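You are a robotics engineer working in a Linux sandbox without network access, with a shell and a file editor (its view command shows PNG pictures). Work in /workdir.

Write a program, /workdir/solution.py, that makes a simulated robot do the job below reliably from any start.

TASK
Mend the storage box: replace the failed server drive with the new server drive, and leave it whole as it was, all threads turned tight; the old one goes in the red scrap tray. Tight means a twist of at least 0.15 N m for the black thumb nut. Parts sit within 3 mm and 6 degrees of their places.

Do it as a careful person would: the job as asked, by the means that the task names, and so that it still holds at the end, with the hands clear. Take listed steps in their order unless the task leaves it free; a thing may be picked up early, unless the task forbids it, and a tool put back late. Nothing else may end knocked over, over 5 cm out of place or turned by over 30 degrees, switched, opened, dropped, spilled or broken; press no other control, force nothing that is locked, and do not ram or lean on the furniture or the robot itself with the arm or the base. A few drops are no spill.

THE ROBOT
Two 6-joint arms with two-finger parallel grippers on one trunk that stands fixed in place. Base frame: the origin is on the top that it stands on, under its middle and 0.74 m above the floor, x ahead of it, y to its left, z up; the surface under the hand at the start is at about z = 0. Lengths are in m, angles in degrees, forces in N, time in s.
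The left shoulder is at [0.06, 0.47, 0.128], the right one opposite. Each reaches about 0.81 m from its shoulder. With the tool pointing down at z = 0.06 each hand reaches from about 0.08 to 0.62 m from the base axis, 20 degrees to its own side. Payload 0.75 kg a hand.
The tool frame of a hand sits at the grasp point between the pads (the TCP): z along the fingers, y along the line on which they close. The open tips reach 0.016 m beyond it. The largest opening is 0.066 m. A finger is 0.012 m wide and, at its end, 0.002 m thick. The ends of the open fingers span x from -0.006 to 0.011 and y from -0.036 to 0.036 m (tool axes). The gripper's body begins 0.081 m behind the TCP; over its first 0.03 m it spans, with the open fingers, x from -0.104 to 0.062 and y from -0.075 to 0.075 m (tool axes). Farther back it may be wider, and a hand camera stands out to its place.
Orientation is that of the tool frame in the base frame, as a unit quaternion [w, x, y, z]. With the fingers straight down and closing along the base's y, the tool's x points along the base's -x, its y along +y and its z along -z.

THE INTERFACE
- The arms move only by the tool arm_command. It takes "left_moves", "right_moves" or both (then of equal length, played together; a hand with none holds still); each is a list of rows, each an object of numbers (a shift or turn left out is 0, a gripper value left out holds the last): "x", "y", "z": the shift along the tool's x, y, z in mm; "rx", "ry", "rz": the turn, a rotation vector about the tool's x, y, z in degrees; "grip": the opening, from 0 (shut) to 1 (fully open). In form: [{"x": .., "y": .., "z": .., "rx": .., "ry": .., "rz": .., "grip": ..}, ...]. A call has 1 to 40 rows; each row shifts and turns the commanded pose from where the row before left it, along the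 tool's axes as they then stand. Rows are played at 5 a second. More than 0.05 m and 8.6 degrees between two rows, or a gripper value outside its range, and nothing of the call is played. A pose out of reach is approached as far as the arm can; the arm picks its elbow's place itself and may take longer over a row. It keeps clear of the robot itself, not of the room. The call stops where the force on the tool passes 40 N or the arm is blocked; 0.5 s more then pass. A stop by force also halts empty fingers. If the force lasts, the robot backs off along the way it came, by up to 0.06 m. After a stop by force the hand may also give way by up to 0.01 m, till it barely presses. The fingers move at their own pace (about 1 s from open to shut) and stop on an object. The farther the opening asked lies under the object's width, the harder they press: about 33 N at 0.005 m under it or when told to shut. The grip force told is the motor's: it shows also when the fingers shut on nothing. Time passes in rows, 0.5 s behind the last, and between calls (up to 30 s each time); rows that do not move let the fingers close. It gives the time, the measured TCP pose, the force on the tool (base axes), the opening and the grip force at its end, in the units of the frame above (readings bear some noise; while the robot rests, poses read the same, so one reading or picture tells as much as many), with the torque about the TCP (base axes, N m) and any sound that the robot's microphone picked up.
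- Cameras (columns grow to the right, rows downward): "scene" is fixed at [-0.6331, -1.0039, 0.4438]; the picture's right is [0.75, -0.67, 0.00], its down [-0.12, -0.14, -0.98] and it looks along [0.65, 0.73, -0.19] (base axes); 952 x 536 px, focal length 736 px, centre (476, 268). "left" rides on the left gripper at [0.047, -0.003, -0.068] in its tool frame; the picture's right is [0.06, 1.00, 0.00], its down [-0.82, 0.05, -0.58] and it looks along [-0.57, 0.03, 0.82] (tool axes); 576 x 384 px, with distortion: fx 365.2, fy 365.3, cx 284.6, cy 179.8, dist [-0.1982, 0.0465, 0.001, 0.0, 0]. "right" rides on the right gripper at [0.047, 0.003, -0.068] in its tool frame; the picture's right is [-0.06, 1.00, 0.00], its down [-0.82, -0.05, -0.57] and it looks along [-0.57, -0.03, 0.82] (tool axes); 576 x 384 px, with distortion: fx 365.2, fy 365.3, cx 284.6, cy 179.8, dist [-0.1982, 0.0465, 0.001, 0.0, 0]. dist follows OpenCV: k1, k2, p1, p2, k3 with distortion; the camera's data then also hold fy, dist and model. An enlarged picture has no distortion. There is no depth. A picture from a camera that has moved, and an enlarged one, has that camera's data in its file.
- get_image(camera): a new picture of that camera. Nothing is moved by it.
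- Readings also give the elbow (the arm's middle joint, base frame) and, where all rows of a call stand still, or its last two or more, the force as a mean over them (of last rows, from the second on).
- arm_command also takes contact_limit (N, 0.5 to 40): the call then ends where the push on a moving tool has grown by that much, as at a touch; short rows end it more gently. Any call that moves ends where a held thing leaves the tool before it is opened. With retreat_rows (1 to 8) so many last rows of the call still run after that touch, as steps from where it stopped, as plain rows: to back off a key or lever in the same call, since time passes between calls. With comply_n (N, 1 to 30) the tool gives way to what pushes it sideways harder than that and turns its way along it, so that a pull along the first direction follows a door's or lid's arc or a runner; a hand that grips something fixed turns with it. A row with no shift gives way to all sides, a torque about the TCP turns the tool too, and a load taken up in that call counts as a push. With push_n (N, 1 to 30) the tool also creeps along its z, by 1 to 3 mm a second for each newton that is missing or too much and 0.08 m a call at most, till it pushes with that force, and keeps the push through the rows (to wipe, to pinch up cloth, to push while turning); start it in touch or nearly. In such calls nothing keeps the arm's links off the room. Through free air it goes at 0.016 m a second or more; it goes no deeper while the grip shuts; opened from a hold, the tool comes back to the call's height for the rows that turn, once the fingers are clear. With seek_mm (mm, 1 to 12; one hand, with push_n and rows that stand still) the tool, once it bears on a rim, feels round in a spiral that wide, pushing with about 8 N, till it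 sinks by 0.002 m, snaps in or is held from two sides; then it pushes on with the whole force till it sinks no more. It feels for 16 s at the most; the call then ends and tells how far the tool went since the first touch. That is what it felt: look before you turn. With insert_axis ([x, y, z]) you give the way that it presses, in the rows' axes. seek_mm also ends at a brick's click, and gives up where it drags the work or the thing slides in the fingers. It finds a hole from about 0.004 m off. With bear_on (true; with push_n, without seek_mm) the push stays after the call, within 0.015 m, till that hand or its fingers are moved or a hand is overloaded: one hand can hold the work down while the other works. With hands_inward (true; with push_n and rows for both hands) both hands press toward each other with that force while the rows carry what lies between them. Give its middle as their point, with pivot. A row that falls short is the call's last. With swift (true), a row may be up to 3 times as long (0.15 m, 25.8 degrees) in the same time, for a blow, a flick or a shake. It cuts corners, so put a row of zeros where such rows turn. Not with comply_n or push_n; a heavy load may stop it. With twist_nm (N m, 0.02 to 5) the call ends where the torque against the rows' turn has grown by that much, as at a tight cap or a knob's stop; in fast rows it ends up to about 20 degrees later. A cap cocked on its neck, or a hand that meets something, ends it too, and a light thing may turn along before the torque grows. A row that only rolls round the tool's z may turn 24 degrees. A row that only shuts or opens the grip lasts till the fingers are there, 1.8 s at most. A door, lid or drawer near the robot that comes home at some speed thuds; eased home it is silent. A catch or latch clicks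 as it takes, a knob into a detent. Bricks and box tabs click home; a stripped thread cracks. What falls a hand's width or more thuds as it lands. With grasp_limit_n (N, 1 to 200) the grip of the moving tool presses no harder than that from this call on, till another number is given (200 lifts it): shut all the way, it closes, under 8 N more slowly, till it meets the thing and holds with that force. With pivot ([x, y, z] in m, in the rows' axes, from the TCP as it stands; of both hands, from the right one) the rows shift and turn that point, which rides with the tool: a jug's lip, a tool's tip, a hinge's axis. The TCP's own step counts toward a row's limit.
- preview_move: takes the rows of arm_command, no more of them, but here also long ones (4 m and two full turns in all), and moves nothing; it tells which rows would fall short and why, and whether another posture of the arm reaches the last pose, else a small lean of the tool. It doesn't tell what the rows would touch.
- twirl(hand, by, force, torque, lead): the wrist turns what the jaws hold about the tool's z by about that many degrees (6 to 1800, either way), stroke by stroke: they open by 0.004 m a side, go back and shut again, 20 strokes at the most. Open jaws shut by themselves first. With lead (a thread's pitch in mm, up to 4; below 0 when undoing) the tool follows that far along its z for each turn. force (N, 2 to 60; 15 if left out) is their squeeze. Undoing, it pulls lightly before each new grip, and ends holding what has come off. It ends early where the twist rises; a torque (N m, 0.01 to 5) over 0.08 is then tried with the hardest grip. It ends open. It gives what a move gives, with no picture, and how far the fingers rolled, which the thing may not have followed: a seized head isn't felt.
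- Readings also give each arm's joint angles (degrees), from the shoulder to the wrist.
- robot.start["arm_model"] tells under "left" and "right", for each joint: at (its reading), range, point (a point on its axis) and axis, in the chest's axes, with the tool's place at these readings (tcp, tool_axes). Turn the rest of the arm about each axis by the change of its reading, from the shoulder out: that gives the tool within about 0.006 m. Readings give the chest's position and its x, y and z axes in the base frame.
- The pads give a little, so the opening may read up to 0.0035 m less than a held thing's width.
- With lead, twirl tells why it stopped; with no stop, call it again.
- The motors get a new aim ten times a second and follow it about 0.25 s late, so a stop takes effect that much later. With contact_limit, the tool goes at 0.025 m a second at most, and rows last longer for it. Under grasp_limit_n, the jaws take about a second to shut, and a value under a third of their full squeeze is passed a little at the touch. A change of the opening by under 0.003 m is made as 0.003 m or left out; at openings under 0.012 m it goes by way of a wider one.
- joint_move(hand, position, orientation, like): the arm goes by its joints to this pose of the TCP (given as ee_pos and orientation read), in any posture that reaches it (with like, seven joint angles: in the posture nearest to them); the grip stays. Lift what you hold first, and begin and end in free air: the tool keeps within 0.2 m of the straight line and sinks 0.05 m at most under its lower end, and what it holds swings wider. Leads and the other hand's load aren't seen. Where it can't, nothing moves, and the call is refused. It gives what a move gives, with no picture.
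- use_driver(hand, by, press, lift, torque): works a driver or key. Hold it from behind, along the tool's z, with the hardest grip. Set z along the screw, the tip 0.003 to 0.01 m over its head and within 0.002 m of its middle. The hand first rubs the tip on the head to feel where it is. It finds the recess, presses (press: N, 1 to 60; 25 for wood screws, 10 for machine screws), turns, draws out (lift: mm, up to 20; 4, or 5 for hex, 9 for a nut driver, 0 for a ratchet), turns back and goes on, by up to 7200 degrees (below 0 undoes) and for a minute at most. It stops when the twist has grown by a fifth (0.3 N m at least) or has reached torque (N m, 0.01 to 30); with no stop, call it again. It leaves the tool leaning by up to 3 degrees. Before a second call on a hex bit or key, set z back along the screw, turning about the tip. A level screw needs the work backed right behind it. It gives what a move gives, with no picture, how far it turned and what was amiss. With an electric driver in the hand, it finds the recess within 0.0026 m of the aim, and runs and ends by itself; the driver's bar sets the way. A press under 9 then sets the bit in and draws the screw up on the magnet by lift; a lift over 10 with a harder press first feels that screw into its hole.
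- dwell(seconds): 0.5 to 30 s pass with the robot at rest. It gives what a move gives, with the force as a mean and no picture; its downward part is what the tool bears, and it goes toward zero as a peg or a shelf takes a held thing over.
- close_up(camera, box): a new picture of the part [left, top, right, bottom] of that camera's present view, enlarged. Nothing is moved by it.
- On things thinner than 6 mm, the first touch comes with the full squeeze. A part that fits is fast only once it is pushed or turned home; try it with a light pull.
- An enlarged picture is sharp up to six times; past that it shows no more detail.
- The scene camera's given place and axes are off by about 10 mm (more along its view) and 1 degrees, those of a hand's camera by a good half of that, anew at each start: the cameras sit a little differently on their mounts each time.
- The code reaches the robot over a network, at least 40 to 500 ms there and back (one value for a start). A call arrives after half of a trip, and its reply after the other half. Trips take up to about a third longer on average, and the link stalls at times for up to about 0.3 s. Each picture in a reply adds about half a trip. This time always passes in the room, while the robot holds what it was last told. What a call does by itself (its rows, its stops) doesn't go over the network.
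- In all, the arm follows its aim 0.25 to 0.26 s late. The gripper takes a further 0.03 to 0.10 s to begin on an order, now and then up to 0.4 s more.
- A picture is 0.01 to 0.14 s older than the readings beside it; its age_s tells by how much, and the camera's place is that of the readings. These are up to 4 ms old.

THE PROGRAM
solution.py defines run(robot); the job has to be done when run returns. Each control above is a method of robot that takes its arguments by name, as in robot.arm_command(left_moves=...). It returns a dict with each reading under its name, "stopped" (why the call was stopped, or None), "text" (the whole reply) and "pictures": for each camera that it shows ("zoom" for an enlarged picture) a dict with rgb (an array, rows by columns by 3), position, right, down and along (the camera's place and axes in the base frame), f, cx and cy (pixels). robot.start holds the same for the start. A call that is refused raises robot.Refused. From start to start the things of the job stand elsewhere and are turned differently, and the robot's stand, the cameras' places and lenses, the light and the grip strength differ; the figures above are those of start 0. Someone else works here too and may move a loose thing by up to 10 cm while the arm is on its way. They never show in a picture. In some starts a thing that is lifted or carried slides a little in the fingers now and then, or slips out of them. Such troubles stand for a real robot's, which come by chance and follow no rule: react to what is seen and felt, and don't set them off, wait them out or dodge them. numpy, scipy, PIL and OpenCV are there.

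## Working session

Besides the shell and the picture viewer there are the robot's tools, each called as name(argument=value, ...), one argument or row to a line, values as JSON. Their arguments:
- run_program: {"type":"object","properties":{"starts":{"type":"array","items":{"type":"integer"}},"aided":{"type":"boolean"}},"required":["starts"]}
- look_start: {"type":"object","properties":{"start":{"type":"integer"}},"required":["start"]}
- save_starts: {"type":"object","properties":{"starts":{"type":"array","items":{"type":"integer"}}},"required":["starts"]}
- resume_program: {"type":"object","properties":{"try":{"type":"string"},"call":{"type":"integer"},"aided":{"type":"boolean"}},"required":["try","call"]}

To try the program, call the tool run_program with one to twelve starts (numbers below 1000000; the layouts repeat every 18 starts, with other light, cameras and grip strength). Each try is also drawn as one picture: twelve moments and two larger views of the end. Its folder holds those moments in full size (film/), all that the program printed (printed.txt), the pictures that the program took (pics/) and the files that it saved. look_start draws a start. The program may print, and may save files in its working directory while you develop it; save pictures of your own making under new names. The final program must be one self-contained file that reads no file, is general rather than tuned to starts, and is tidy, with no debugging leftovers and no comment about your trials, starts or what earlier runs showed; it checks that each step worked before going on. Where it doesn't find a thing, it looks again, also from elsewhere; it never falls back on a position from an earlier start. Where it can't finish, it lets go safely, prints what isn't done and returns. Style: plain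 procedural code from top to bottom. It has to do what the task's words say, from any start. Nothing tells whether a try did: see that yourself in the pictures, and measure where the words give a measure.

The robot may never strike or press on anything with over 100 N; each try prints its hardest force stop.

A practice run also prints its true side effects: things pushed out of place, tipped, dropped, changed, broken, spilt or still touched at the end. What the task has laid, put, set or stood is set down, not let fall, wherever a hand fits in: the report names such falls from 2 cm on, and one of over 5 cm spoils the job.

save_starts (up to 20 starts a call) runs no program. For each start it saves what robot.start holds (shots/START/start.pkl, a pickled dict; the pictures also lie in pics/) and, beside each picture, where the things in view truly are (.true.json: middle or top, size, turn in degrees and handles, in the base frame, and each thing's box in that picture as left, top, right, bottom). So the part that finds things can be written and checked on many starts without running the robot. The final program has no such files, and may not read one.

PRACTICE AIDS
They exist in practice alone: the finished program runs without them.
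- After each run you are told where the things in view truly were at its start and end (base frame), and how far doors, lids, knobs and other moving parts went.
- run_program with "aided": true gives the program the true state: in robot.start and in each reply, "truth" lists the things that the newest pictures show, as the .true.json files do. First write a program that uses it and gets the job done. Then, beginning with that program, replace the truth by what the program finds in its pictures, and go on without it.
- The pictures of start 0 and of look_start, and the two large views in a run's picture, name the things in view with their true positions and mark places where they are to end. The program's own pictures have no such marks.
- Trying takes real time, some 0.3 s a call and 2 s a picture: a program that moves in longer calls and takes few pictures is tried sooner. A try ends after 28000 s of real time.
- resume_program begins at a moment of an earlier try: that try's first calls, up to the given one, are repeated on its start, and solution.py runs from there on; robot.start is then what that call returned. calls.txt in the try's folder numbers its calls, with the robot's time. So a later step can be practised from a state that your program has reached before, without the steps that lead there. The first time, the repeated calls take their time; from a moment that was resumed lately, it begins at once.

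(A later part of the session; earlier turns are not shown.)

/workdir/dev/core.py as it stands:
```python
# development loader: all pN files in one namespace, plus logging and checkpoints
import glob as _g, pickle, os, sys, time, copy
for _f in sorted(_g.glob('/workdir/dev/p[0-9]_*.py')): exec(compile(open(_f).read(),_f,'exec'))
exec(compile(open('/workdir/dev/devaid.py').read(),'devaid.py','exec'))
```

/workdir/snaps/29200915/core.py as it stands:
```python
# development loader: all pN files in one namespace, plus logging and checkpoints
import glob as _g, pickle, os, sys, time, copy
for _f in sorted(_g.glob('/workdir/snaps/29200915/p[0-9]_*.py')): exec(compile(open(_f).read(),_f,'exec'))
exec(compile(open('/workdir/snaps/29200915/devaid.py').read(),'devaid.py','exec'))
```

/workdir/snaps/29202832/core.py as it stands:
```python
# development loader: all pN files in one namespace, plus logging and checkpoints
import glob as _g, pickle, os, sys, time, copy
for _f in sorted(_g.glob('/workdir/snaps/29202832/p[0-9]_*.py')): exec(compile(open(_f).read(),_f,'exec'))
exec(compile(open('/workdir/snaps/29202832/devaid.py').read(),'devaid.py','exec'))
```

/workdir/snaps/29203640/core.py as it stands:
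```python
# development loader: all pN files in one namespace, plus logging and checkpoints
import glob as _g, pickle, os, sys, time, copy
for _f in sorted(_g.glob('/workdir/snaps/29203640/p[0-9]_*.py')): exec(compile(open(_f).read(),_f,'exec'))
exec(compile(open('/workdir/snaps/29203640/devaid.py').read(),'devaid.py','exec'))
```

```bash
cd /workdir/dev; cat p6_lost.py; ls ../runs | tail -5
```

```text
# ---------------------------------------------------------------- finding a fallen part, in any pose

def skin(solids, count=200):
    """Points spread evenly over the outside of the solids, with their normals and colours."""
    corners = lattice(solids, 1)
    low, size = corners.min(0), np.ptp(corners, axis=0)
    step = np.sqrt(2 * size @ np.roll(size, 1) / count)
    points, normals, looks = [], [], []
    for normal in np.vstack([np.eye(3), -np.eye(3)]):
        cells = np.where(normal, 1, np.ceil(size / step)).astype(int)
        eye = low + 1000 * normal
        rays = low + size * (np.argwhere(np.ones(cells)) + 0.5) / cells - eye
        reach, which, _ = cast(solids, eye, rays)
        points += list(eye + rays[which >= 0] * reach[which >= 0, None])
        normals += [normal * np.prod(np.where(normal, 1, size / cells / step))] * (which >= 0).sum()
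        looks += [list(TONE).index(solids[k][2]) for k in which[which >= 0]]
    return np.array(points), np.array(normals), np.array(looks)


def evidence(pic, name, before=None, rim=0.015):
    """For each line of sight: how far the known things are, and for each colour whether it speaks for a part (1) or against (-1).

    What else stands on the table is told by an earlier picture from the same place, else by the map with a rim round it.
    """
    eye, ways = inv(pic["eye"])[:3, 3], RAYS @ pic["eye"][:3, :3]
    depth, known = eye[2] / np.maximum(-ways[:, 2], 1e-3), np.full(len(RAYS), "table", object)

    def showing(pic, points):
        u, seen = in_view(pic, points)
        return {colour: mask[tuple(u[:, ::-1].round().astype(int).T)] & seen for colour, mask in colours(pic).items()}, seen

    def near(mask):
        return cv2.dilate(mask.astype(np.uint8).reshape(-1, len(SIGHTS)), np.ones((5, 5))).ravel()

    if before:
        known[~showing(before, apply(before["eye"], eye + ways * depth[:, None]))[0]["table"]] = "grey"
    for solids, T in surroundings(pic["hand"], pic["eye"], name)[:-1]:
        reach, which, face = cast(solids, inv(T)[:3, 3], RAYS @ T[:3, :3])
        hit = reach < depth
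        depth[hit], known[hit] = reach[hit], np.where(face == 2, np.array([solid[2] for solid in solids])[which], "grey")[hit]
    heights = widened(S["heights"], rim)
    for share in () if before else np.linspace(0.3, 1, 30):
        points = eye + ways * (depth * share)[:, None]
        known[under(heights, points) > np.maximum(points[:, 2], 0.0005)] = "grey"
    shows, seen = showing(pic, RAYS)
    stands_out = np.where(shows["bare"], -1.0, seen * (1.0 - near(known != "table")))
    definite = np.any([shows[colour] for colour in ("bare", "dark", "light", "red", "orange", "blue")], 0)
    maps = []
    for colour in list(TONE)[:-1]:
        alike = ("dark", "grey", "light") if colour == "grey" else (colour, "grey")[:1 + (colour in ("dark", "light"))]
        shaded = shows["dark"] & (colour == "light")
        maps.append(stands_out + np.where(shows[colour], 1.0 - near(np.isin(known, alike)), -1.0 * (definite & ~shaded)))
    if name in NUTS:  # something large that is new doesn't speak for a nut
        maps = [m * np.where(m > 0, 1.3 - 1.5 * cv2.blur(np.maximum(m, 0).reshape(-1, len(SIGHTS)), (21, 21)).ravel(), 0.7) for m in maps]
    return pic["eye"], depth.astype(np.float32), np.array(maps, np.float32) / 2


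def vote(view, points, looks):
    """What one view says of points (camera axes) having these colours; nothing if they are out of sight."""
    _, depth, maps = view
    cells = ((points[..., :2] / np.maximum(points[..., 2:], 0.01) - SIGHTS[[0, 40]]) / (SIGHTS[1] - SIGHTS[0]) + 0.5).astype(int)
    k = np.clip(cells[..., 1], 0, len(SIGHTS) - 81) * len(SIGHTS) + np.clip(cells[..., 0], 0, len(SIGHTS) - 1)
    return maps[looks, k] * (points[..., 2] < depth[k] + 0.012)


def played_down(view, place, radius):
    """The view with less weight on what it shows round a place."""
    eye, depth, maps = view
    aside = np.linalg.norm(np.cross(unit(RAYS), apply(eye, place)), axis=1)
    return eye, depth, np.where((aside < radius) & (maps > 0), 0.2 * maps, maps)


def pose_judge(name, views):
    """A function that tells, for many centres and turns of a part, how well its colours explain what is new in the views."""
    points, normals, looks = skin(MODEL[name])
    points, ground = points - centre_of(name), terrain(0.01, [name])

    def worth(places, turns):
        R = turns.as_matrix()
        placed = places[:, None] + points @ R.transpose(0, 2, 1)
        afloat = (placed[..., 2] - under(ground, placed.reshape(-1, 3)).reshape(len(R), -1)).min(1)
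        total = -3000 * (np.maximum(-0.002 - placed[..., 2].min(1), 0) + np.maximum(afloat - 0.005, 0))
        for view in views:
            facing = np.einsum("nij,ni->nj", R, unit(inv(view[0])[:3, 3] - places)) @ normals.T
            Q = apply(view[0], places)[:, None] + points @ (view[0][:3, :3] @ R).transpose(0, 2, 1)
            total += (np.maximum(facing, 0) * vote(view, Q, looks)).sum(1)
        return total

    return worth


def likely_poses(name, views, spots):
    """The poses of a part near one of the spots that suit the views best: on each of its sides, and at any slant (last)."""
    if not views or not len(spots):
        return []
    rng, (points, _, looks) = np.random.default_rng(len(views)), skin(MODEL[name])
    gain = sum(vote(view, apply(view[0], spots)[:, None], np.unique(looks)).max(1) for view in views)
    spots = spots[np.argsort(-gain)[:400]]
    worth = pose_judge(name, [view for view in views if np.abs(vote(view, apply(view[0], spots), looks[0])).sum() > 3])
    points, found = points - centre_of(name), []
    for up in UPS + [None]:
        slant = Rotation.random(1500, rng) if up is None else Rotation.from_rotvec(np.radians(tipping(up)))
        turns = Rotation.from_euler("z", rng.uniform(0, 7, (1500, 1))) * slant
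        places = spots[(len(spots) * rng.random(1500)**2).astype(int)] - turns.apply(rng.choice(points, 1500) * rng.random((1500, 1)))
        for spread in np.geomspace(1.2, 0.1, 18 if up is None else 9):
            parents = rng.choice(np.argsort(-worth(places, turns))[:int(3 + 25 * spread)], 300)
            step = rng.normal(size=(300, 6)) * spread * rng.random((300, 1))**1.5
            places = places[parents] + step[:, :3] * (0.003 + 0.25 * points.max())
            turns = Rotation.from_rotvec(step[:, 3:] * [0.4 * (up is None), 0.4 * (up is None), 0.4]) * turns[parents]
        worths = worth(places, turns)
        k = worths.argmax()
        found.append((worths[k], frame(places[k], turns[k].as_matrix()) @ frame(-centre_of(name)), up is None))
    found.sort(key=lambda entry: -entry[0])
    trace('likely', [(round(w), round(T[2, 2], 1), free) for w, T, free in found])
    return [(T, free) for value, T, free in found if value > max(0.75 * found[0][0], 2)]


def resting_poses(name):
    """All the ways in which a nut can lie on the table where it is thought to be."""
    x, y, _ = apply(where(name), centre_of(name))
    lies = [(0, 0), (180, 0)] + [(90, yaw) for yaw in range(0, 180, 20)]
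    return [(flat(x, y, yaw) @ resting(name, rot([tilt, 0, 0])), False) for tilt, yaw in lies]


def alike(name, A, B):
    """Whether two poses of a part look much the same; a nut is round, and all parts look the same from the back."""
    same = np.abs(A[:3, 0] @ B[:3, 0]) > 0.98 or name in NUTS
    return same and A[:3, 2] @ B[:3, 2] > 0.98 and np.linalg.norm(apply(A, centre_of(name)) - apply(B, centre_of(name))) < 0.008


def in_tray(name, pose):
    return (np.abs(apply(inv(where("tray")) @ pose, centre_of(name))) < [0.062, 0.077, 0.06]).all()


def choose_pose(name, pics, poses):
    """Enter a fallen part where its edges match best: at one of the poses or where it was thought to be, either way
    round, or on its seat. Tells whether they match well.
    """
    guesses = []
    for T, free in poses + [(where(name), True)]:
        height, centre = apply(T, corners_of(name))[:, 2].min() - 0.004 * in_tray(name, T), apply(T, centre_of(name))
        grounded = height < 0.008 and not free
        spread = [4, 4, 0.5 if grounded else 4] + [6 if free else 0.7] * 2 + [6]
        for turn, trust in ((ORIGIN, 1), (180 * T[:3, 0] if free else [0, 0, 180], 0.97)):
            pose = raised(nudge(np.r_[ORIGIN, turn], centre) @ T, -height * grounded)
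            if not any(alike(name, pose, other) and weight > 0.95 for other, _, weight in guesses):
                guesses.append((pose, spread, trust * (1 if grounded else 0.9)))
    if np.linalg.norm(gap(guesses[0][0], seat_of(name))[:2]) < 100:
        guesses.append((seat_of(name), [2, 2, 1, 0.5, 0.5, 1], 1))
    start, best = (S["x"], S["P"]), (-np.inf,)
    for T, spread, trust in guesses:
        S["x"], S["P"] = start[0].copy(), start[1].copy()
        put(name, T, FIXED)
        give(name, spread, apply(T, centre_of(name)))
        review(pics * 2, name, 0.55)
        shares, counts = np.array([agreement(pic, name) for pic in pics]).T
        worth = trust * (counts.sum() * shares.mean()**0.1 if name in NUTS else shares.mean())  # a nut's collar adds faint edges
        trace('guess', brief(T), '%.2f' % T[2, 2], '->', brief(where(name)), '%.2f' % where(name)[2, 2], 'worth %.3f' % worth)
        if worth > best[0]:
            best = (worth, S["x"], S["P"], S["parts"][name], trust * np.sort(shares)[-3:].mean() * (counts.sum() > 90))
    S["x"], S["P"], S["parts"][name] = best[1:4]
    review(pics)
    return best[4] > (0.5 if name in NUTS else 0.66)


def agreement(pic, name):
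    """The share and the number of a part's edge points that a picture shows where they should be."""
    solids, others = MODEL[name] + NUT_HOLES * (name in NUTS), surroundings(pic["hand"], pic["eye"], name)
    found = match(pic, lambda T: visible_edges(pic, solids, T, others), pic["eye"] @ where(name), centre_of(name), np.eye(6) / 2)
    return (found["score"], found["count"]) if found else (0.3, 0)


SIGHTS = np.linspace(-1.05, 1.05, 271)
RAYS = np.dstack(np.meshgrid(SIGHTS, SIGHTS[40:-40], 1.0)).reshape(-1, 3)
UPS = [rot([turn, 0, 0])[2] for turn in (0, 90, 146, 180)] + [np.array([1.0, 0, 0])]  # at 146 degrees the hood lies on its handle
063_start136
064_start126
065_start126
066_start126
067_start126
```

```bash
cd /workdir/dev; cat devaid.py; cat x4.py; cat snap.sh; cat build.py
```

```text
np.set_printoptions(precision=1,suppress=True,linewidth=200)
import traceback
DEV=dict(n=0,calls=0,truth={},base='',time=0,depth=0,live=False)
def trace(*a):
    if DEV['live']:
        with open('trace.txt','a') as f: print(' '*DEV['depth']+'',*a,file=f)
    else: print(*a)
class Spy:
    def __init__(s,r): s.r=r; s.start=r.start; s.Refused=r.Refused; note_truth(r.start); DEV['live']=True
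    def __getattr__(s,k):
        f=getattr(s.r,k)
        def g(**kw):
            r=f(**kw); DEV['calls']+=1; note_truth(r)
            if 'time' in r:
                DEV['time']=r['time']
                extra=r['text'].split('chest axes')[1].split('\n',1)[1:]
                if r.get('stopped'): trace('[%d STOPPED] %s'%(DEV['calls'],r['stopped']))
                if extra and 'mean' not in extra[0][:40] and 'head pan' not in extra[0][:40] or extra and 'heard' in extra[0]: trace('[%d %s] %s'%(DEV['calls'],k,extra[0].replace('\n',' | ')[:330]))
            return r
        return g
def note_truth(r):
    if r.get('truth'): DEV['truth']=r['truth']
HEAVY=('robot','reply','heights','survey')
def state(full=False):
    st={k:v for k,v in S.items() if k not in(('robot','reply','survey') if full else HEAVY)}
    for h in SIDE:
        if h in st and not full: st[h]={k:v for k,v in st[h].items() if k!='lens'}
        elif h in st and 'lens' in st[h]: st[h]=dict(st[h],lens={k:v for k,v in st[h]['lens'].items() if k not in('channels','colours','fits')})
    return copy.deepcopy(st)
def checkpoint(tag):
    take_reply(S['robot'].dwell(seconds=0.5))
    pickle.dump((state(True),dict(DEV)),open('ck_%d.pkl'%DEV['calls'],'wb')); trace('CHECKPOINT',tag,'call',DEV['calls'],'time',DEV['time'])
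def restore(robot,run,call):
    st,dv=pickle.load(open('/workdir/runs/%s/ck_%d.pkl'%(run,call),'rb')); S.clear(); S.update(st); DEV.update(dv); DEV['n']=0; DEV['calls']=call; DEV['depth']=0
    if robot is not None: S['robot']=Spy(robot); take_reply(robot.start)
    else: DEV['live']=False
_picture=picture
def picture(hand,box=None):
    pic=_picture(hand,box); DEV['n']+=1; pic['n']=DEV['n']
    p={k:v for k,v in pic.items() if k not in('rgb','hidden','colours','channels')}; p['png']=cv2.imencode('.png',pic['rgb'])[1]
    pickle.dump((p,state(),DEV['truth']),open('pic%03d.pkl'%DEV['n'],'wb')); return pic
def loadpic(run,n,keep_state=False):
    p,st,tr=pickle.load(open('/workdir/runs/%s/pic%03d.pkl'%(run,n),'rb')); p['rgb']=cv2.imdecode(p.pop('png'),1)
    if not keep_state: S.clear(); S.update(st); DEV['truth']=tr
    p['hidden']=finger_mask(p,inv(where(p['hand']+' camera'))@where(p['hand']),st[p['hand']]['width']); return p
_match=match
def match(*a):
    DEV['last']=f=_match(*a); return f
_measure=measure
def measure(pic,name,edges_at,centre,least,each=0):
    T=inv(where(pic['hand']+' camera'))@where(name); r=_measure(pic,name,edges_at,centre,least,each); f=DEV['last']
    if f is None: trace('pic',pic.get('n'),name,'no edges')
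    else:
        trace('pic',pic.get('n'),pic['hand'][0],name,'%.2f n%d e%.2f'%(f['score'],f['count'],f['each way']),offset(T,f['pose'],centre),'' if r else 'REJECTED')
        pic.setdefault('fits',{})[name]=f
        if DEV['live']: cv2.imwrite('fit%03d.jpg'%pic['n'],overlay(pic)[:,:,::-1])
    return r
def overlay(pic,sc=1,g=1):
    im=cv2.resize((255*(pic['rgb']/255.)**g).astype(np.uint8),None,fx=sc,fy=sc,interpolation=cv2.INTER_CUBIC)
    for f in pic.get('fits',{}).values():
        for u,ok in zip(f['pixels'],f['good']):
            cv2.circle(im,tuple(int(a) for a in np.round(((u+.5)*sc-.5)*4)),3,(0,255,0) if ok else (255,0,255),-1,cv2.LINE_AA,2)
    return im
def truth(name):
    return [t for t in DEV['truth'] if name in t['name'] and 'centre' in t]
def spread(name):
    k=S['block'][name]; return np.sqrt(S['P'][k,k])
def brief(a):
    if isinstance(a,np.ndarray) and a.shape==(4,4): return '(%.0f %.0f %.0f y%.0f t%.0f)'%(*a[:3,3]*1000,heading(a),np.degrees(np.arccos(min(1,abs(a[2,2])))))
    if isinstance(a,(str,bool,int,np.bool_)) or a is None: return str(a)
    if isinstance(a,float): return '%.4g'%a
    if isinstance(a,tuple) and len(a)<4: return ' '.join(map(brief,a))
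    if isinstance(a,np.ndarray) and a.size<7: return str(a)
    return '.'
def logged(name,after=None):
    f=globals()[name]
    def g(*a,**k):
        if not DEV['live']: return f(*a,**k)
        if not after: trace('>',name,*map(brief,a),'#%d'%DEV['calls'])
        DEV['depth']+=1
        try: r=f(*a,**k)
        finally: DEV['depth']-=1
        if after: trace('=',name,*[brief(x) for x in a[:2]],'->',brief(r),after(*a),'#%d'%DEV['calls'])
        return r
    globals()[name]=g
def feel(h): return 'F%s w%.1f'%(np.array(S['reply'][h+'_contact_force']),S[h]['width']*1000)
for _n in 'locate pick unplug hold_down set_down fetch watch reach_for let_go confirm_seat identify survey free_hands start_nut'.split(): logged(_n)
logged('travel',lambda h,T,*a:str(gap(where(h),T)[:3])+' '+feel(h))
logged('line',lambda h,T,*a:str(gap(where(h),T)[:3])+' '+feel(h))
logged('settle',lambda h,G,*a:str(gap(where(h),G())))
logged('feel_about',lambda h,T,*a:str(gap(where(h),T))+' '+feel(h))
logged('comes_off',lambda h:feel(h))
logged('close_on',lambda h,n:feel(h))
logged('choose_grasp',lambda *a:'')
logged('free_spot',lambda *a:'')
logged('check_hold',lambda n,*a:'off seat '+str(off_seat(n)) if n in S['seat'] else '')
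def save_ck(): pickle.dump((state(True),dict(DEV)),open('ck_%d.pkl'%DEV['calls'],'wb'))
def wrap_step(k,title,step):
    def g(*args):
        trace('==== STEP',k,title,'#%d t%.0f'%(DEV['calls'],DEV['time'])); DEV['step']=k
        try: step(*args)
        except Exception as e:
            if not isinstance(e,(Trouble,S['robot'].Refused)): print('BUG',traceback.format_exc()[-700:])
            print('step',k,'#%d'%DEV['calls'],end=' '); trace('TROUBLE',e,[f.name for f in traceback.extract_tb(e.__traceback__)][1:]); compare('trouble'); save_ck(); raise
        if title: compare('step'); save_ck(); trace('CHECKPOINT call',DEV['calls'])
    return g
STEPS=[(t,wrap_step(k,t,f),*a) for k,(t,f,*a) in enumerate(STEPS)]
job=run
def run_steps(first=0,last=99):
    for title,step,*args in STEPS[first:last]:
        if not attempt(step,*args): return print('gave up',title)

TRUE={'chassis':('chassis',.0785),'hood':('hood',.056),'bridge':('bridge',.009),'bar':('clamp bar',.007),'tray':('tray',.0175),'old drive':('failed',.05),'new drive':('new server',.05),'left nut':('thumb',.0075),'right nut':('thumb',.0075)}
def compare(tag):
    r=S['robot'].get_image(camera='scene'); cv2.imwrite('scene%04d_%s.jpg'%(DEV['calls'],tag),r['pictures']['scene']['rgb'][:,:,::-1]); out=[]
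    for n,(key,z) in TRUE.items():
        if n in S['parts'] and truth(key):
            c=apply(where(n),[0,0,z]); t=min(truth(key),key=lambda t:np.linalg.norm(t['centre']-c)); d=(c-t['centre'])*1000
            out.append('%s%s%s'%(n,np.round(d).astype(int),' TILT%d'%t['tilt'] if t['tilt']>3 else '')+(' at %s'%t['centre'] if np.abs(d).max()>14 else ''))
    trace('TRUTH',tag,' '.join(out))
def nuts_true(tag):
    S['robot'].get_image(camera='scene')
    print(tag,[(t['name'][-8:],t['centre'],t.get('turn'),t.get('yaw'),t['tilt']) for t in truth('thumb')+truth('hood')])
def exp_nuts(robot):
    begin(Spy(robot)); run_steps(0,2); nuts_true('start'); print(truth('thumb')[0])
    for n in NUTS: attempt(screw_on,n); nuts_true('tightened original '+n)
    for n in NUTS: attempt(unscrew,n)
    for n in NUTS[::-1]: attempt(screw_on,n); nuts_true('refitted '+n)
    for n in NUTS:
        h=reach_for_nut(n,0); grip_nut(h,n,0); r=[]
        for k in range(14): r.append(round(float(turn_nut(h,n,-10,2)),2))
        print('undo',n,r); set_grip(h,0.04); line(h,raised(where(h),0.04),8); nuts_true('undone')
    free_hands()

# ---- injected drops (practice only): DEV['drop'] = rows of carrying left before the fingers let go
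_command=command
def command(hand,rows,free=True,**o):
    if riders(hand) and DEV.get('drop') is not None and len(rows)>2 and DEV.get('dropname',riders(hand)[0]) in riders(hand):
        k=DEV['drop']; DEV['drop']-=len(rows)-2
        if DEV['drop']<0:
            DEV['drop']=None; rows=[dict(r) for r in rows[:k+3]]; rows[k]['grip']=min(1,(S[hand]['width']+0.012)/0.066)
            take_reply(S['robot'].arm_command(**{hand+'_moves':rows+[{'x':0}]*2})); n=riders(hand)[0]
            trace('INJECTED DROP',n,brief(where(n))); DEV['dropped']=brief(where(n)); rows=[{'grip':0}]; free=True; o={}
    return _command(hand,rows,free,**o)
def true_of(name):
    S['robot'].get_image(camera='scene'); c=truth(TRUE[name][0])
    for h in SIDE:
        S['robot'].get_image(camera=h); c=c+truth(TRUE[name][0])
    return min(c,key=lambda t:np.linalg.norm(np.array(t['centre'])[:2]-where(name)[:2,3])) if c else None
def exp_drops(robot):
    import random; begin(Spy(robot)); run_steps(0,2); rnd=random.Random(int(1e4*abs(robot.start['left_ee_pos'][0]))); cases=[]
    for k,name,rows in ((2,'left nut',45),(3,'right nut',45),(4,'hood',60),(5,None,0),(6,'bridge',50),(7,'bar',50),(8,None,0),(9,'old drive',55),(10,'new drive',50)):
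        if not name: run_steps(k,k+1); continue
        DEV['drop']=rnd.randrange(12,rows); DEV['dropname']=name; DEV['dropped']=None
        try: STEPS[k][1](*STEPS[k][2:])
        except (Trouble,robot.Refused) as e: print(e,end='; ')
        if not DEV['dropped']: print(name,'not dropped'); free_hands(); continue
        free_hands(); first=DEV['n']+1; survey(); t=true_of(name); print('from',DEV['dropped'],'->',t and (t['centre'],t['tilt']),'pics',first)
        cases.append((name,first,t)); pickle.dump(cases,open('cases.pkl','wb')); DEV['drop']=None
        if t is None: continue
        if np.linalg.norm(np.array(t['centre'])[:2]-where('chassis')[:2,3])<0.13 and t['centre'][2]>0.07: return
        S['heights']=stamp(S['heights'],[box(-500*max(t['size']),500*max(t['size']),-500*max(t['size']),500*max(t['size']),0,2000*t['centre'][2],'dark')],flat(*t['centre'][:2],0))
        put(name,flat(9,9,0),FIXED)

def restore_pic(robot,run,call,n,calls):
    restore(robot,run,call); st=pickle.load(open('/workdir/runs/%s/pic%03d.pkl'%(run,n),'rb'))[1]
    for h in SIDE: st[h]['lens']=S[h]['lens']
    S.update(st); DEV['calls']=calls; take_reply(robot.start)

_choose_pose=choose_pose
def choose_pose(name,pics,poses):
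    DEV['tries']=DEV.get('tries',0)+1; st=state(True); r=_choose_pose(name,pics,poses)
    if DEV['live']:
        c=apply(where(name),centre_of(name)); ts=truth(TRUE[name][0]); t=min(ts,key=lambda t:np.linalg.norm(t['centre']-c)) if ts else None
        pickle.dump((name,[(p['n'],p['eye']) for p in pics],poses,st,t),open('case%03d.pkl'%pics[0]['n'],'wb'))
        msg='[p%d %s t%.0f/%s e%s]'%(pics[0]['n'],'ok' if r else 'no',np.degrees(np.arccos(np.clip(where(name)[2,2],-1,1))),t and t['tilt'],t and '%.0f'%(1000*np.linalg.norm(t['centre']-c)))
        trace('FOUND',name,msg,t and t['centre']); print(msg,end=' ')
    return r
for _n in 'find_fallen recover tip_down'.split(): logged(_n)
logged('choose_pinch',lambda *a:''); logged('choose_drag',lambda *a:'')
def toss(name,rng,tilts=(50,110),axis=None):
    hand,_=fetch(name,tuple); spot=free_spot(hand,name); hold=inv(where(name))@where(hand)
    for k in range(300):
        a=rng.uniform(0,7) if axis is None else axis+np.pi*rng.integers(2); R=rot([0,0,rng.uniform(0,360)])@rot(rng.uniform(*tilts)*np.array([np.cos(a),np.sin(a),0]))
        T=flat(*spot[:2,3],0)@resting(name,R)@hold; T=raised(T,max(0.03,0.03-headroom(T)))
        if margin(hand,T)>5 and margin(hand,raised(T,0.05))>3 and headroom(T,terrain(0.03,[name]))>0.01 and route(hand,T): break
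    else: T=raised(spot,0.1)@hold
    travel(hand,T); take_reply(S['robot'].arm_command(**{hand+'_moves':[{'grip':1}]+[{'x':0}]*3}))
    try: command(hand,[{'grip':1}])
    except Trouble: pass
    line(hand,lifted(hand,where(hand),where(hand)[2,3]+0.05),free=False)
def exp_falls(robot,names,upto=9):
    begin(Spy(robot)); run_steps(0,upto); rng=np.random.default_rng(int(1e4*abs(robot.start['left_ee_pos'][0]))); lost=set()
    for name in names:
        if name in lost or name not in S['parts']: continue
        print(name,end=': '); trace('==== TOSS',name)
        try: toss(name,rng)
        except (Trouble,robot.Refused) as e: print('toss failed',e); attempt(free_hands); continue
        for k in range(2):
            try: free_hands(); name in S['fallen'] and (recover(name),S['fallen'].pop(name)); t=true_of(name); print('done',t and t['tilt']); break
            except (Trouble,robot.Refused) as e: print('TROUBLE #%d p%d'%(DEV['calls'],DEV['n']),e,end='; '); trace('TROUBLE',e); compare('trouble'); save_ck()
        else:
            print(); lost.add(name); S['fallen'].pop(name,None)
            if S['parts'][name]['owner'] in SIDE: return

def drop_at(name,place):
    hand,_=fetch(name,tuple); hold=inv(where(name))@where(hand); best=None
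    shut=lattice(gripper(0.036),0.01)
    for z in np.arange(0.03,0.2,0.01):
        for yaw,lean in itertools.product(range(0,360,30),(0,15,-15)):
            T=flat(*place[:2],yaw,z)@frame(ORIGIN,rot([0,lean,0]))@hold
            if margin(hand,T)>5 and margin(hand,raised(T,0.05))>3 and headroom(T,terrain(0.004,[name]),shut)>0.002 and route(hand,T): best=T; break
        if best is not None: break
    if best is None: raise Trouble('no drop pose')
    travel(hand,best); settle(hand,lambda:best,[1,1,2,2,2,3]); take_reply(S['robot'].arm_command(**{hand+'_moves':[{'grip':0.036/0.066}]+[{'x':0}]*3}))
    try: command(hand,[{'x':0}]); put(name,flat(*place[:2],0),FIXED); S['fallen'][name]=0.022
    except Trouble: pass
    line(hand,lifted(hand,where(hand),where(hand)[2,3]+0.05),free=False)
def flip_over(name):
    global stance
    keep=stance; F=nudge([0,0,0,180,0,0],centre_of(name))
    def flipped(n,hold,pts):
        w,pose=keep(n,inv(F)@hold,pts); return w,pose@inv(F)
    stance=flipped
    try:
        for k in range(3):
            free_hands(); find_fallen(name)
            if where(name)[2,2]<-0.9: break
            hand,hold,S['fallen'][name]=choose_pinch(name); pick(hand,name,hold); lay_aside(hand,name)
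    finally: stance=keep
def exp_tight(robot,kinds,name='left nut'):
    begin(Spy(robot)); run_steps(0,3); rng=np.random.default_rng(int(1e4*abs(robot.start['left_ee_pos'][0])))
    for kind in kinds:
        print(kind,end=': '); trace('==== TOSS',kind)
        try:
            h=choose_grasp(name,where(name))[0]
            if kind=='corner':
                locate('tray'); drop_at(name,min((apply(where('tray'),[0.05*a,0.065*b,0]) for a in BOTH for b in BOTH),key=lambda p:abs(np.linalg.norm(p-shoulder(h))-0.38)))
            elif kind=='wall':
                drop_at(name,min((apply(where('chassis'),p) for s in BOTH for p in ([0.07*s,0.068,0],[0.07*s,-0.068,0],[0.126*s,0,0])),key=lambda p:abs(np.linalg.norm(p-shoulder(h))-0.38)))
            else:
                toss(name,rng,(70,100))
                if kind=='flip': flip_over(name); print('|',end=' ')
        except (Trouble,robot.Refused) as e: print('toss failed',e); attempt(free_hands)
        for k in range(2):
            try: free_hands(); name in S['fallen'] and (recover(name),S['fallen'].pop(name)); t=true_of(name); print('done',t and t['tilt']); break
            except (Trouble,robot.Refused) as e: print('TROUBLE #%d p%d'%(DEV['calls'],DEV['n']),e,end='; '); trace('TROUBLE',e); compare('trouble'); save_ck()
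        else: return print()

def on_one_rod(name,yaw,s):
    global confirm_seat,let_go,line
    keep=confirm_seat,let_go,line; S['seat'][name]=frame([s*ROD,0,0])@flat(0,0,yaw)@frame([-s*ROD,0,0])@SEAT[name]
    class Stop(Exception): pass
    def line2(hand,T,step=20.0,**o):
        if step==3 and o.get('contact_limit') and riders(hand) and np.linalg.norm(off_seat(name)[:2])<15: raise Stop(hand)
        return keep[2](hand,T,step,**o)
    line=line2
    try: put_on(name)
    except Stop as e: hand=e.args[0]
    finally: confirm_seat,let_go,line=keep; S['seat'][name]=SEAT[name]
    line(hand,raised(where(hand),-0.006),2,free=False,contact_limit=8)
    take_reply(S['robot'].arm_command(**{hand+'_moves':[{'grip':1}]+[{'x':0}]*4}))
    try: command(hand,[{'grip':1}])
    except Trouble: pass
    line(hand,lifted(hand,where(hand),where(hand)[2,3]+0.05),free=False)
def exp_rod(robot,cases):
    begin(Spy(robot)); run_steps(0,8); rng=np.random.default_rng(int(1e4*abs(robot.start['left_ee_pos'][0])))
    for name,yaw in cases:
        if yaw is None: attempt(put_on,name); continue
        print(name,yaw,end=': '); trace('==== TOSS',name,yaw)
        try: on_one_rod(name,yaw*rng.choice(BOTH),rng.choice(BOTH)) if yaw else toss(name,rng,(72,88),0)
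        except (Trouble,robot.Refused) as e: print('toss failed',e); attempt(free_hands); continue
        for k in range(2):
            try: free_hands(); name in S['fallen'] and (recover(name),S['fallen'].pop(name)); t=true_of(name); print('done',t and (t['tilt'],t['centre'][2])); break
            except (Trouble,robot.Refused) as e: print('TROUBLE #%d p%d'%(DEV['calls'],DEV['n']),e,end='; '); trace('TROUBLE',e); compare('trouble'); save_ck()
        else: return print()

def exp_resume(robot,run,call,first,last,at=None):
    restore(robot,run,call)
    ref=[loadpic(run,k,True) for k in range(5,29)]
    for p in ref: note_joints(p['hand'],p['q']); p['eye']=inv(where(p['hand']+' camera'))
    take_reply(robot.start); S['survey']=ref; print([(t['centre'],t['tilt']) for t in truth('thumb')])
    if at: put(at[0],flat(*at[1:]),FIXED)
    for k in range(2):
        try:
            free_hands()
            for name in list(S['fallen']): recover(name); del S['fallen'][name]
            break
        except Trouble as e: print('TROUBLE',e); trace('TROUBLE',e); compare('trouble'); save_ck()
    else: return
    run_steps(first,last)
import sys
from t_surv import *
core.trace=lambda *a:0
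run,n=sys.argv[1].split(':'); name,pics,t,k=load_survey(run,int(n)); views=[evidence(p,name,b) for p,b in zip(pics,S['survey'])]
spots=np.vstack([level(z, 0.01).reshape(-1, 3) for z in np.arange(0.008, 0.22, 0.016)]); ims=[]
for a in range(6):
    ps=likely_poses(name,views,spots)
    if not ps: break
    T=ps[0][0]; c=apply(T,centre_of(name)); w=pose_judge(name,views)(c[None],Rotation.from_matrix(T[None,:3,:3]))[0]
    per=np.array([pose_judge(name,[v])(c[None],Rotation.from_matrix(T[None,:3,:3]))[0] for v in views])
    print(a,c*1000,'worth %.0f'%w,'err %.0f'%(1000*np.linalg.norm(c-t['centre'])),np.round(per[np.abs(per)>0.5]).astype(int))
    for j in np.argsort(-per)[:3]:
        for p in (pics[j],S['survey'][j]):
            u=in_view(p,apply(p['eye'],c[None]))[0][0]; im=cv2.getRectSubPix((255*(p['rgb']/255.)**0.7).astype(np.uint8),(80,80),tuple(map(float,u))); im=cv2.resize(im,(160,160)); cv2.circle(im,(80,80),24,(255,0,0)); ims.append(im)
    views=[played_down(v,c,0.04) for v in views]
mosaic(ims,6,sc=1,labels=['']*len(ims))
#!/bin/bash
# freezes the dev code and points solution.py at it; $1 = extra python line(s) put into run()
D=/workdir/snaps/$(date +%d%H%M%S); mkdir -p $D; cp /workdir/dev/p[0-9]_*.py /workdir/dev/devaid.py $D/
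sed "s#/workdir/dev/#$D/#g" /workdir/dev/core.py > $D/core.py
cat > /workdir/solution.py <<EOT
import sys; sys.path.insert(0,'$D')
from core import *
import core
def run(robot):
    ${1:-job(Spy(robot))}
EOT
echo $D
import glob,re,sys
s=''.join(open(f).read() for f in sorted(glob.glob('/workdir/dev/p[0-9]_*.py')))
s=''.join(l for l in s.splitlines(True) if not re.match(r'\s*trace\(',l))
s=re.sub(r'\n{4,}','\n\n\n',s)
open(sys.argv[1] if len(sys.argv)>1 else '/workdir/solution.py','w').write(s); print(len(s.splitlines()),'lines')
```

```bash
cd /workdir/runs/067_start126; grep -n "likely\|FOUND\|survey\|choose_pinch\|TROUBLE" trace.txt | cut -c1-200 | head -70; cat ../../dev/t_surv.py
```

```text
14:   likely [(-16, np.float64(-0.1), True), (-85, np.float64(-0.8), False), (-95, np.float64(0.0), False), (-101, np.float64(0.0), False), (-107, np.float64(1.0), False), (-110, np.float64(-1.0), Fal
33:   FOUND right nut [p2 no t0/90 e207] [0.172, -0.491, 0.011]
214:   FOUND right nut [p2 no t0/90 e207] [0.172, -0.491, 0.011]
215:   likely [(14, np.float64(0.2), True), (12, np.float64(0.0), False), (11, np.float64(0.0), False), (11, np.float64(-0.8), False), (7, np.float64(1.0), False), (4, np.float64(-1.0), False)]
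222:   likely [(-103, np.float64(0.8), True), (-162, np.float64(0.0), False), (-183, np.float64(0.0), False), (-188, np.float64(-0.8), False), (-193, np.float64(1.0), False), (-216, np.float64(-1.0), 
241:   FOUND right nut [p10 no t77/90 e244] [0.172, -0.491, 0.011]
440:   FOUND right nut [p10 no t0/90 e244] [0.172, -0.491, 0.011]
442:   > survey #275
457:   likely [(32, np.float64(-1.0), False), (30, np.float64(1.0), False), (29, np.float64(0.0), False), (26, np.float64(0.0), False), (26, np.float64(-0.8), False), (25, np.float64(0.1), True)]
470:   likely [(0, np.float64(1.0), False), (0, np.float64(0.0), False), (0, np.float64(-0.8), False), (0, np.float64(-1.0), False), (0, np.float64(0.0), False), (0, np.float64(-0.4), True)]
489:   FOUND right nut [p42 no t180/90 e635] [0.172, -0.491, 0.011]
670:   FOUND right nut [p42 no t0/90 e635] [0.172, -0.491, 0.011]
671:   likely [(28, np.float64(-0.8), False), (28, np.float64(0.8), True), (25, np.float64(1.0), False), (24, np.float64(-1.0), False), (24, np.float64(0.0), False), (23, np.float64(0.0), False)]
673:   likely [(24, np.float64(-0.8), False), (24, np.float64(0.0), True), (24, np.float64(-1.0), False), (24, np.float64(1.0), False), (24, np.float64(0.0), False), (24, np.float64(0.0), False)]
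682:   likely [(0, np.float64(1.0), False), (0, np.float64(0.0), False), (0, np.float64(-0.8), False), (0, np.float64(-1.0), False), (0, np.float64(0.0), False), (0, np.float64(-0.9), True)]
701:   FOUND right nut [p50 no t34/90 e885] [0.172, -0.491, 0.011]
900:   FOUND right nut [p50 no t90/90 e882] [0.172, -0.491, 0.011]
912:   likely [(0, np.float64(1.0), False), (0, np.float64(0.0), False), (0, np.float64(-0.8), False), (0, np.float64(-1.0), False), (0, np.float64(0.0), False), (0, np.float64(0.7), True)]
931:   FOUND right nut [p58 no t90/90 e882] [0.172, -0.491, 0.011]
1112:   FOUND right nut [p58 no t90/90 e882] [0.172, -0.491, 0.011]
1113:   likely [(30, np.float64(1.0), True), (30, np.float64(1.0), False), (29, np.float64(-1.0), False), (26, np.float64(-0.8), False), (23, np.float64(0.0), False), (23, np.float64(0.0), False)]
1119:   likely [(0, np.float64(1.0), False), (0, np.float64(0.0), False), (0, np.float64(-0.8), False), (0, np.float64(-1.0), False), (0, np.float64(0.0), False), (0, np.float64(0.5), True)]
1138:   FOUND right nut [p66 no t173/90 e1265] [0.172, -0.491, 0.011]
1177:   FOUND right nut [p66 no t173/90 e1265] [0.172, -0.491, 0.011]
1178:   likely [(49, np.float64(-0.3), True), (49, np.float64(0.0), False), (49, np.float64(0.0), False), (48, np.float64(1.0), False), (48, np.float64(-1.0), False), (47, np.float64(-0.8), False)]
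1185:   likely [(0, np.float64(1.0), False), (0, np.float64(0.0), False), (0, np.float64(-0.8), False), (0, np.float64(-1.0), False), (0, np.float64(0.0), False), (0, np.float64(0.7), True)]
1204:   FOUND right nut [p74 no t75/90 e485] [0.172, -0.491, 0.011]
1403:   FOUND right nut [p74 no t90/90 e483] [0.172, -0.491, 0.011]
1409:   likely [(0, np.float64(1.0), False), (0, np.float64(0.0), False), (0, np.float64(-0.8), False), (0, np.float64(-1.0), False), (0, np.float64(0.0), False), (0, np.float64(0.3), True)]
1428:   FOUND right nut [p82 no t90/90 e483] [0.172, -0.491, 0.011]
1609:   FOUND right nut [p82 no t90/90 e483] [0.172, -0.491, 0.011]
1610:   likely [(23, np.float64(1.0), True), (21, np.float64(-1.0), False), (18, np.float64(1.0), False), (16, np.float64(-0.8), False), (14, np.float64(0.0), False), (11, np.float64(0.0), False)]
1618:   likely [(0, np.float64(1.0), False), (0, np.float64(0.0), False), (0, np.float64(-0.8), False), (0, np.float64(-1.0), False), (0, np.float64(0.0), False), (0, np.float64(-0.5), True)]
1637:   FOUND right nut [p90 no t17/90 e799] [0.172, -0.491, 0.011]
1676:   FOUND right nut [p90 no t17/90 e799] [0.172, -0.491, 0.011]
1677:   likely [(43, np.float64(0.0), False), (43, np.float64(-0.0), True), (42, np.float64(0.0), False), (41, np.float64(-1.0), False), (39, np.float64(1.0), False), (38, np.float64(-0.8), False)]
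1686:   likely [(0, np.float64(1.0), False), (0, np.float64(0.0), False), (0, np.float64(-0.8), False), (0, np.float64(-1.0), False), (0, np.float64(0.0), False), (0, np.float64(-1.0), True)]
1705:   FOUND right nut [p98 no t90/0 e347] [0.424, 0.179, 0.008]
1904:   FOUND right nut [p98 no t0/0 e342] [0.424, 0.179, 0.008]
1911:   likely [(0, np.float64(1.0), False), (0, np.float64(0.0), False), (0, np.float64(-0.8), False), (0, np.float64(-1.0), False), (0, np.float64(0.0), False), (0, np.float64(-0.3), True)]
1930:   FOUND right nut [p106 no t0/90 e484] [0.172, -0.491, 0.011]
2111:   FOUND right nut [p106 no t0/90 e484] [0.172, -0.491, 0.011]
2112:   likely [(25, np.float64(0.1), True), (20, np.float64(0.0), False), (20, np.float64(0.0), False), (17, np.float64(-0.8), False), (16, np.float64(1.0), False), (14, np.float64(-1.0), False)]
2118:   likely [(25, np.float64(-0.7), True), (21, np.float64(-0.8), False), (20, np.float64(0.0), False), (19, np.float64(0.0), False), (19, np.float64(1.0), False), (19, np.float64(-1.0), False)]
2191:   FOUND right nut [p114 no t86/90 e5] [0.172, -0.491, 0.011]
2372:   FOUND right nut [p114 ok t90/90 e7] [0.172, -0.491, 0.011]
2373:  = choose_pinch right nut -> right (0 9 2 y90 t72) 0.022  #458
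2385: TROUBLE the fingers didn't close on the right nut
2399:   likely [(40, np.float64(0.4), True), (40, np.float64(0.0), False), (37, np.float64(0.0), False), (35, np.float64(-0.8), False), (34, np.float64(-1.0), False), (33, np.float64(1.0), False)]
2490:   FOUND right nut [p125 ok t90/90 e7] [0.172, -0.491, 0.011]
2491:  = choose_pinch right nut -> right (10 0 3 y0 t81) 0.022  #495
2495: TROUBLE the right arm falls short
# survey-level search offline: t_surv.py run:firstcasepic ...   -> map of gains, pics/a.png
import sys,glob,time
from core import *
import core
from viz import mosaic
def load_survey(run,n):
    name,eyes,poses,st,t=pickle.load(open('/workdir/runs/%s/case%03d.pkl'%(run,n),'rb'))
    pics=[];ts=[];n-=name in NUTS
    for k in range(n-24,n):
        pics.append(loadpic(run,k)); ts+=truth(TRUE[name][0])
    ref=[loadpic('063_start126' if run[:3] in('064','065','067','068') else run,k) for k in range(5,29)]
    S.clear(); S.update(st); S['survey']=ref
    for p in pics+ref: note_joints(p['hand'],p['q']); p['eye']=inv(where(p['hand']+' camera'))
    others=[where(o)[:3,3] for o in NUTS if o!=name]
    ts=[t for t in ts if name not in NUTS or np.linalg.norm(t['centre']-others[0])>0.03]
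    return name,pics,(ts[-1] if ts else None),len(ts)
if __name__=='__main__':
  ims=[]
  for a in sys.argv[1:]:
    run,n=a.split(':'); name,pics,t,k=load_survey(run,int(n)); views=[evidence(p,name,b) for p,b in zip(pics,S['survey'])]
    looks=skin(MODEL[name])[2]
    g=np.array([sum(vote(v,apply(v[0],level(z,0.005).reshape(-1,3))[:,None],np.unique(looks)).max(1) for v in views).reshape(level(z,0.005).shape[:2]) for z in np.arange(0.008,0.22,0.016)])
    im=np.dstack([np.clip(g.max(0)*60,0,255),np.clip(g[0]*60,0,255),np.clip(terrain(0,[name])*1500+60*(terrain(0,[name])>0),0,255)]).astype(np.uint8)
    if t: cv2.circle(im,tuple(int(x) for x in (np.array(t['centre'][:2])-AREA[0])/0.005),8,(255,255,255))
    z,i,j=np.unravel_index(g.argmax(),g.shape)
    print(a,name,t and t['centre'],'in',k,'peak %.1f'%g.max(),level(0.008+z*0.016,0.005)[i,j]*1000)
    ims.append(cv2.resize(im.transpose(1,0,2)[::-1,::-1].copy(),None,fx=1.5,fy=1.5))
  mosaic(ims,2,sc=1,labels=sys.argv[1:])
```

```bash
cd /workdir/dev; cat p4_filter.py | sed -n 1,170p
```

```text
# ---------------------------------------------------------------- the filter
# Its blocks: for each arm the joints' offsets, their slack, their sag and the camera's mounting;
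# for each part a nudge of its pose, which is given relative to its owner (a part, a hand or the table).

def add_block(name, spread, mean=0.0):
    """Start a block of the filter afresh."""
    if name not in S["block"]:
        S["block"][name] = np.arange(len(S["x"]), len(S["x"]) + 6)
        S["x"], S["P"] = np.pad(S["x"], (0, 6)), np.pad(S["P"], (0, 6))
    k = S["block"][name]
    S["P"][k], S["P"][:, k], S["x"][k] = 0, 0, mean
    loosen(name, spread)


def loosen(name, spread):
    k = S["block"][name]
    S["P"][k, k] += np.square(spread)


def give(name, spread, centre=ORIGIN):
    """Allow for a part having moved by about the spread, in its owner's axes."""
    k, T = S["block"][name], S["parts"][name]["pose"]
    ways = np.array([offset(T, nudge(e, centre) @ T) for e in np.diag(spread) * 0.01]) * 100
    S["P"][np.ix_(k, k)] += ways.T @ ways


def value(name):
    return S["x"][S["block"][name]]


def put(name, pose, spread, owner=None):
    """Enter a part at a pose relative to its owner."""
    add_block(name, spread)
    S["parts"][name] = {"pose": pose, "owner": owner}


def joint_error(hand, q):
    lever = np.sin(np.radians([0, q[1] + ELBOW_BEND, q[1] + q[2], 0, q[1] + q[2] + q[4], 0]))
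    return value(hand + " offset") + value(hand + " slack") + value(hand + " sag") * lever


def where(name):
    """The believed pose of a part, of a hand, or of a hand's camera, in the base frame."""
    if name is None:
        return np.eye(4)
    if name in SIDE:
        q = S[name]["q"]
        return forward(name, q + joint_error(name, q))
    if name.endswith(" camera"):
        hand = name.split()[0]
        return where(hand) @ S[hand]["mount"] @ nudge(value(name))
    part = S["parts"][name]
    return where(part["owner"]) @ part["pose"] @ nudge(value(name))


def blocks_of(name):
    if name is None:
        return set()
    if name in SIDE:
        return {name + " offset", name + " slack", name + " sag"}
    return {name} | blocks_of(name.split()[0] if name.endswith(" camera") else S["parts"][name]["owner"])


def relative(base, name, centre=ORIGIN):
    """The pose of name in base's axes, and its derivative by the filter's state."""
    T = inv(where(base)) @ where(name)
    J = np.zeros((6, len(S["x"])))
    for block in blocks_of(base) ^ blocks_of(name):
        for k in S["block"][block]:
            S["x"][k] += 1e-3
            J[:, k] = offset(T, inv(where(base)) @ where(name), centre) * 1e3
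            S["x"][k] -= 1e-3
    return T, J


def absorb(base, name, centre, pose, info, pull=np.zeros(6)):
    """Take in a measurement of name in base's axes: a pose, its information and the fit's remaining pull."""
    before, P = S["x"].copy(), S["P"]
    for _ in range(3):
        T, J = relative(base, name, centre)
        gain = P @ J.T @ np.linalg.inv(np.eye(6) + info @ J @ P @ J.T)
        S["x"] = before + gain @ (pull + info @ (offset(T, pose, centre) + J @ (S["x"] - before)))
    P = P - gain @ info @ J @ P
    S["P"] = (P + P.T) / 2


def hand_to(name, owner, spread):
    """Give a part another owner, where it stands."""
    T, J = relative(owner, name)
    k = S["block"][name]
    change = np.eye(len(S["x"]))
    change[k] = J
    S["P"], S["x"][k] = change @ S["P"] @ change.T, 0
    S["parts"][name] = {"pose": T, "owner": owner}
    loosen(name, spread)


def mask_picture(pic):
    """Mark what the fingers hide and what glare has wiped out."""
    hand = pic["hand"]
    glare = cv2.erode((pic["rgb"].min(2) > 248).astype(np.uint8), np.ones((5, 5)))
    pic["hidden"] = glare | finger_mask(pic, inv(where(hand + " camera")) @ where(hand), S[hand]["width"])


def picture(hand, box=None):
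    if box is None:
        pic = dict(S["robot"].get_image(camera=hand)["pictures"][hand])
    else:
        pic = dict(S["robot"].close_up(camera=hand, box=[int(b) for b in box])["pictures"]["zoom"])
    pic.update(hand=hand, q=S[hand]["q"], eye=inv(where(hand + " camera")))
    mask_picture(pic)
    return pic


def measure(pic, name, edges_at, centre, least, each_way=0.0):
    """Match a model and, if enough of its edges show, also along each of its two axes, let the filter learn from it."""
    camera = pic["hand"] + " camera"
    T, J = relative(camera, name, centre)
    found = match(pic, edges_at, T, centre, 1.5 * J @ S["P"] @ J.T + np.diag(FIT_FLOOR**2 * 4))
    if found is None or found["score"] < least or found["each way"] < each_way:
        return None
    depth = np.r_[DEPTH_FLOOR * 1000 * (centre - inv(T)[:3, 3]), 0, 0, 0]
    soften = np.linalg.inv(np.eye(6) + found["info"] @ (np.diag(FIT_FLOOR**2) + np.outer(depth, depth)))
    absorb(camera, name, centre, found["pose"], soften @ found["info"], soften @ found["pull"])
    return found


def see_fingers(pic):
    hand = pic["hand"]
    found = measure(pic, hand, lambda T: finger_edges(pic, T, S[hand]["width"]), ORIGIN, 0.6)
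    mask_picture(pic)
    return found


def riders(name):
    """The parts that sit in their places on a part, or that a hand holds."""
    return [n for n, part in S["parts"].items() if part["owner"] == name]


def assembly(name):
    return MODEL[name] + [solid for n in riders(name) for solid in shifted(MODEL[n], inv(where(name)) @ where(n))]


def surroundings(hand, eye, name):
    """All that may hide a part from a hand's camera, or lie behind it."""
    others = [(MODEL[n], eye @ where(n)) for n, part in S["parts"].items() if name not in (n, part["owner"])]
    return others + [(gripper(S[OTHER[hand]]["width"]), eye @ where(OTHER[hand]))]


def see(pic, name, least=0.65):
    """Match a part, with all that sits in place on it, to a picture."""
    eye = inv(where(pic["hand"] + " camera"))
    solids, others = assembly(name), surroundings(pic["hand"], eye, name)
    points = visible_edges(pic, solids, eye @ where(name), others)[0]
    if len(points) < 12:
        return None
    loose = S["parts"][name]["owner"] is None and name != "chassis"
    return measure(pic, name, lambda T: visible_edges(pic, solids, T, others), points.mean(0), least, 0.35 * loose)
```

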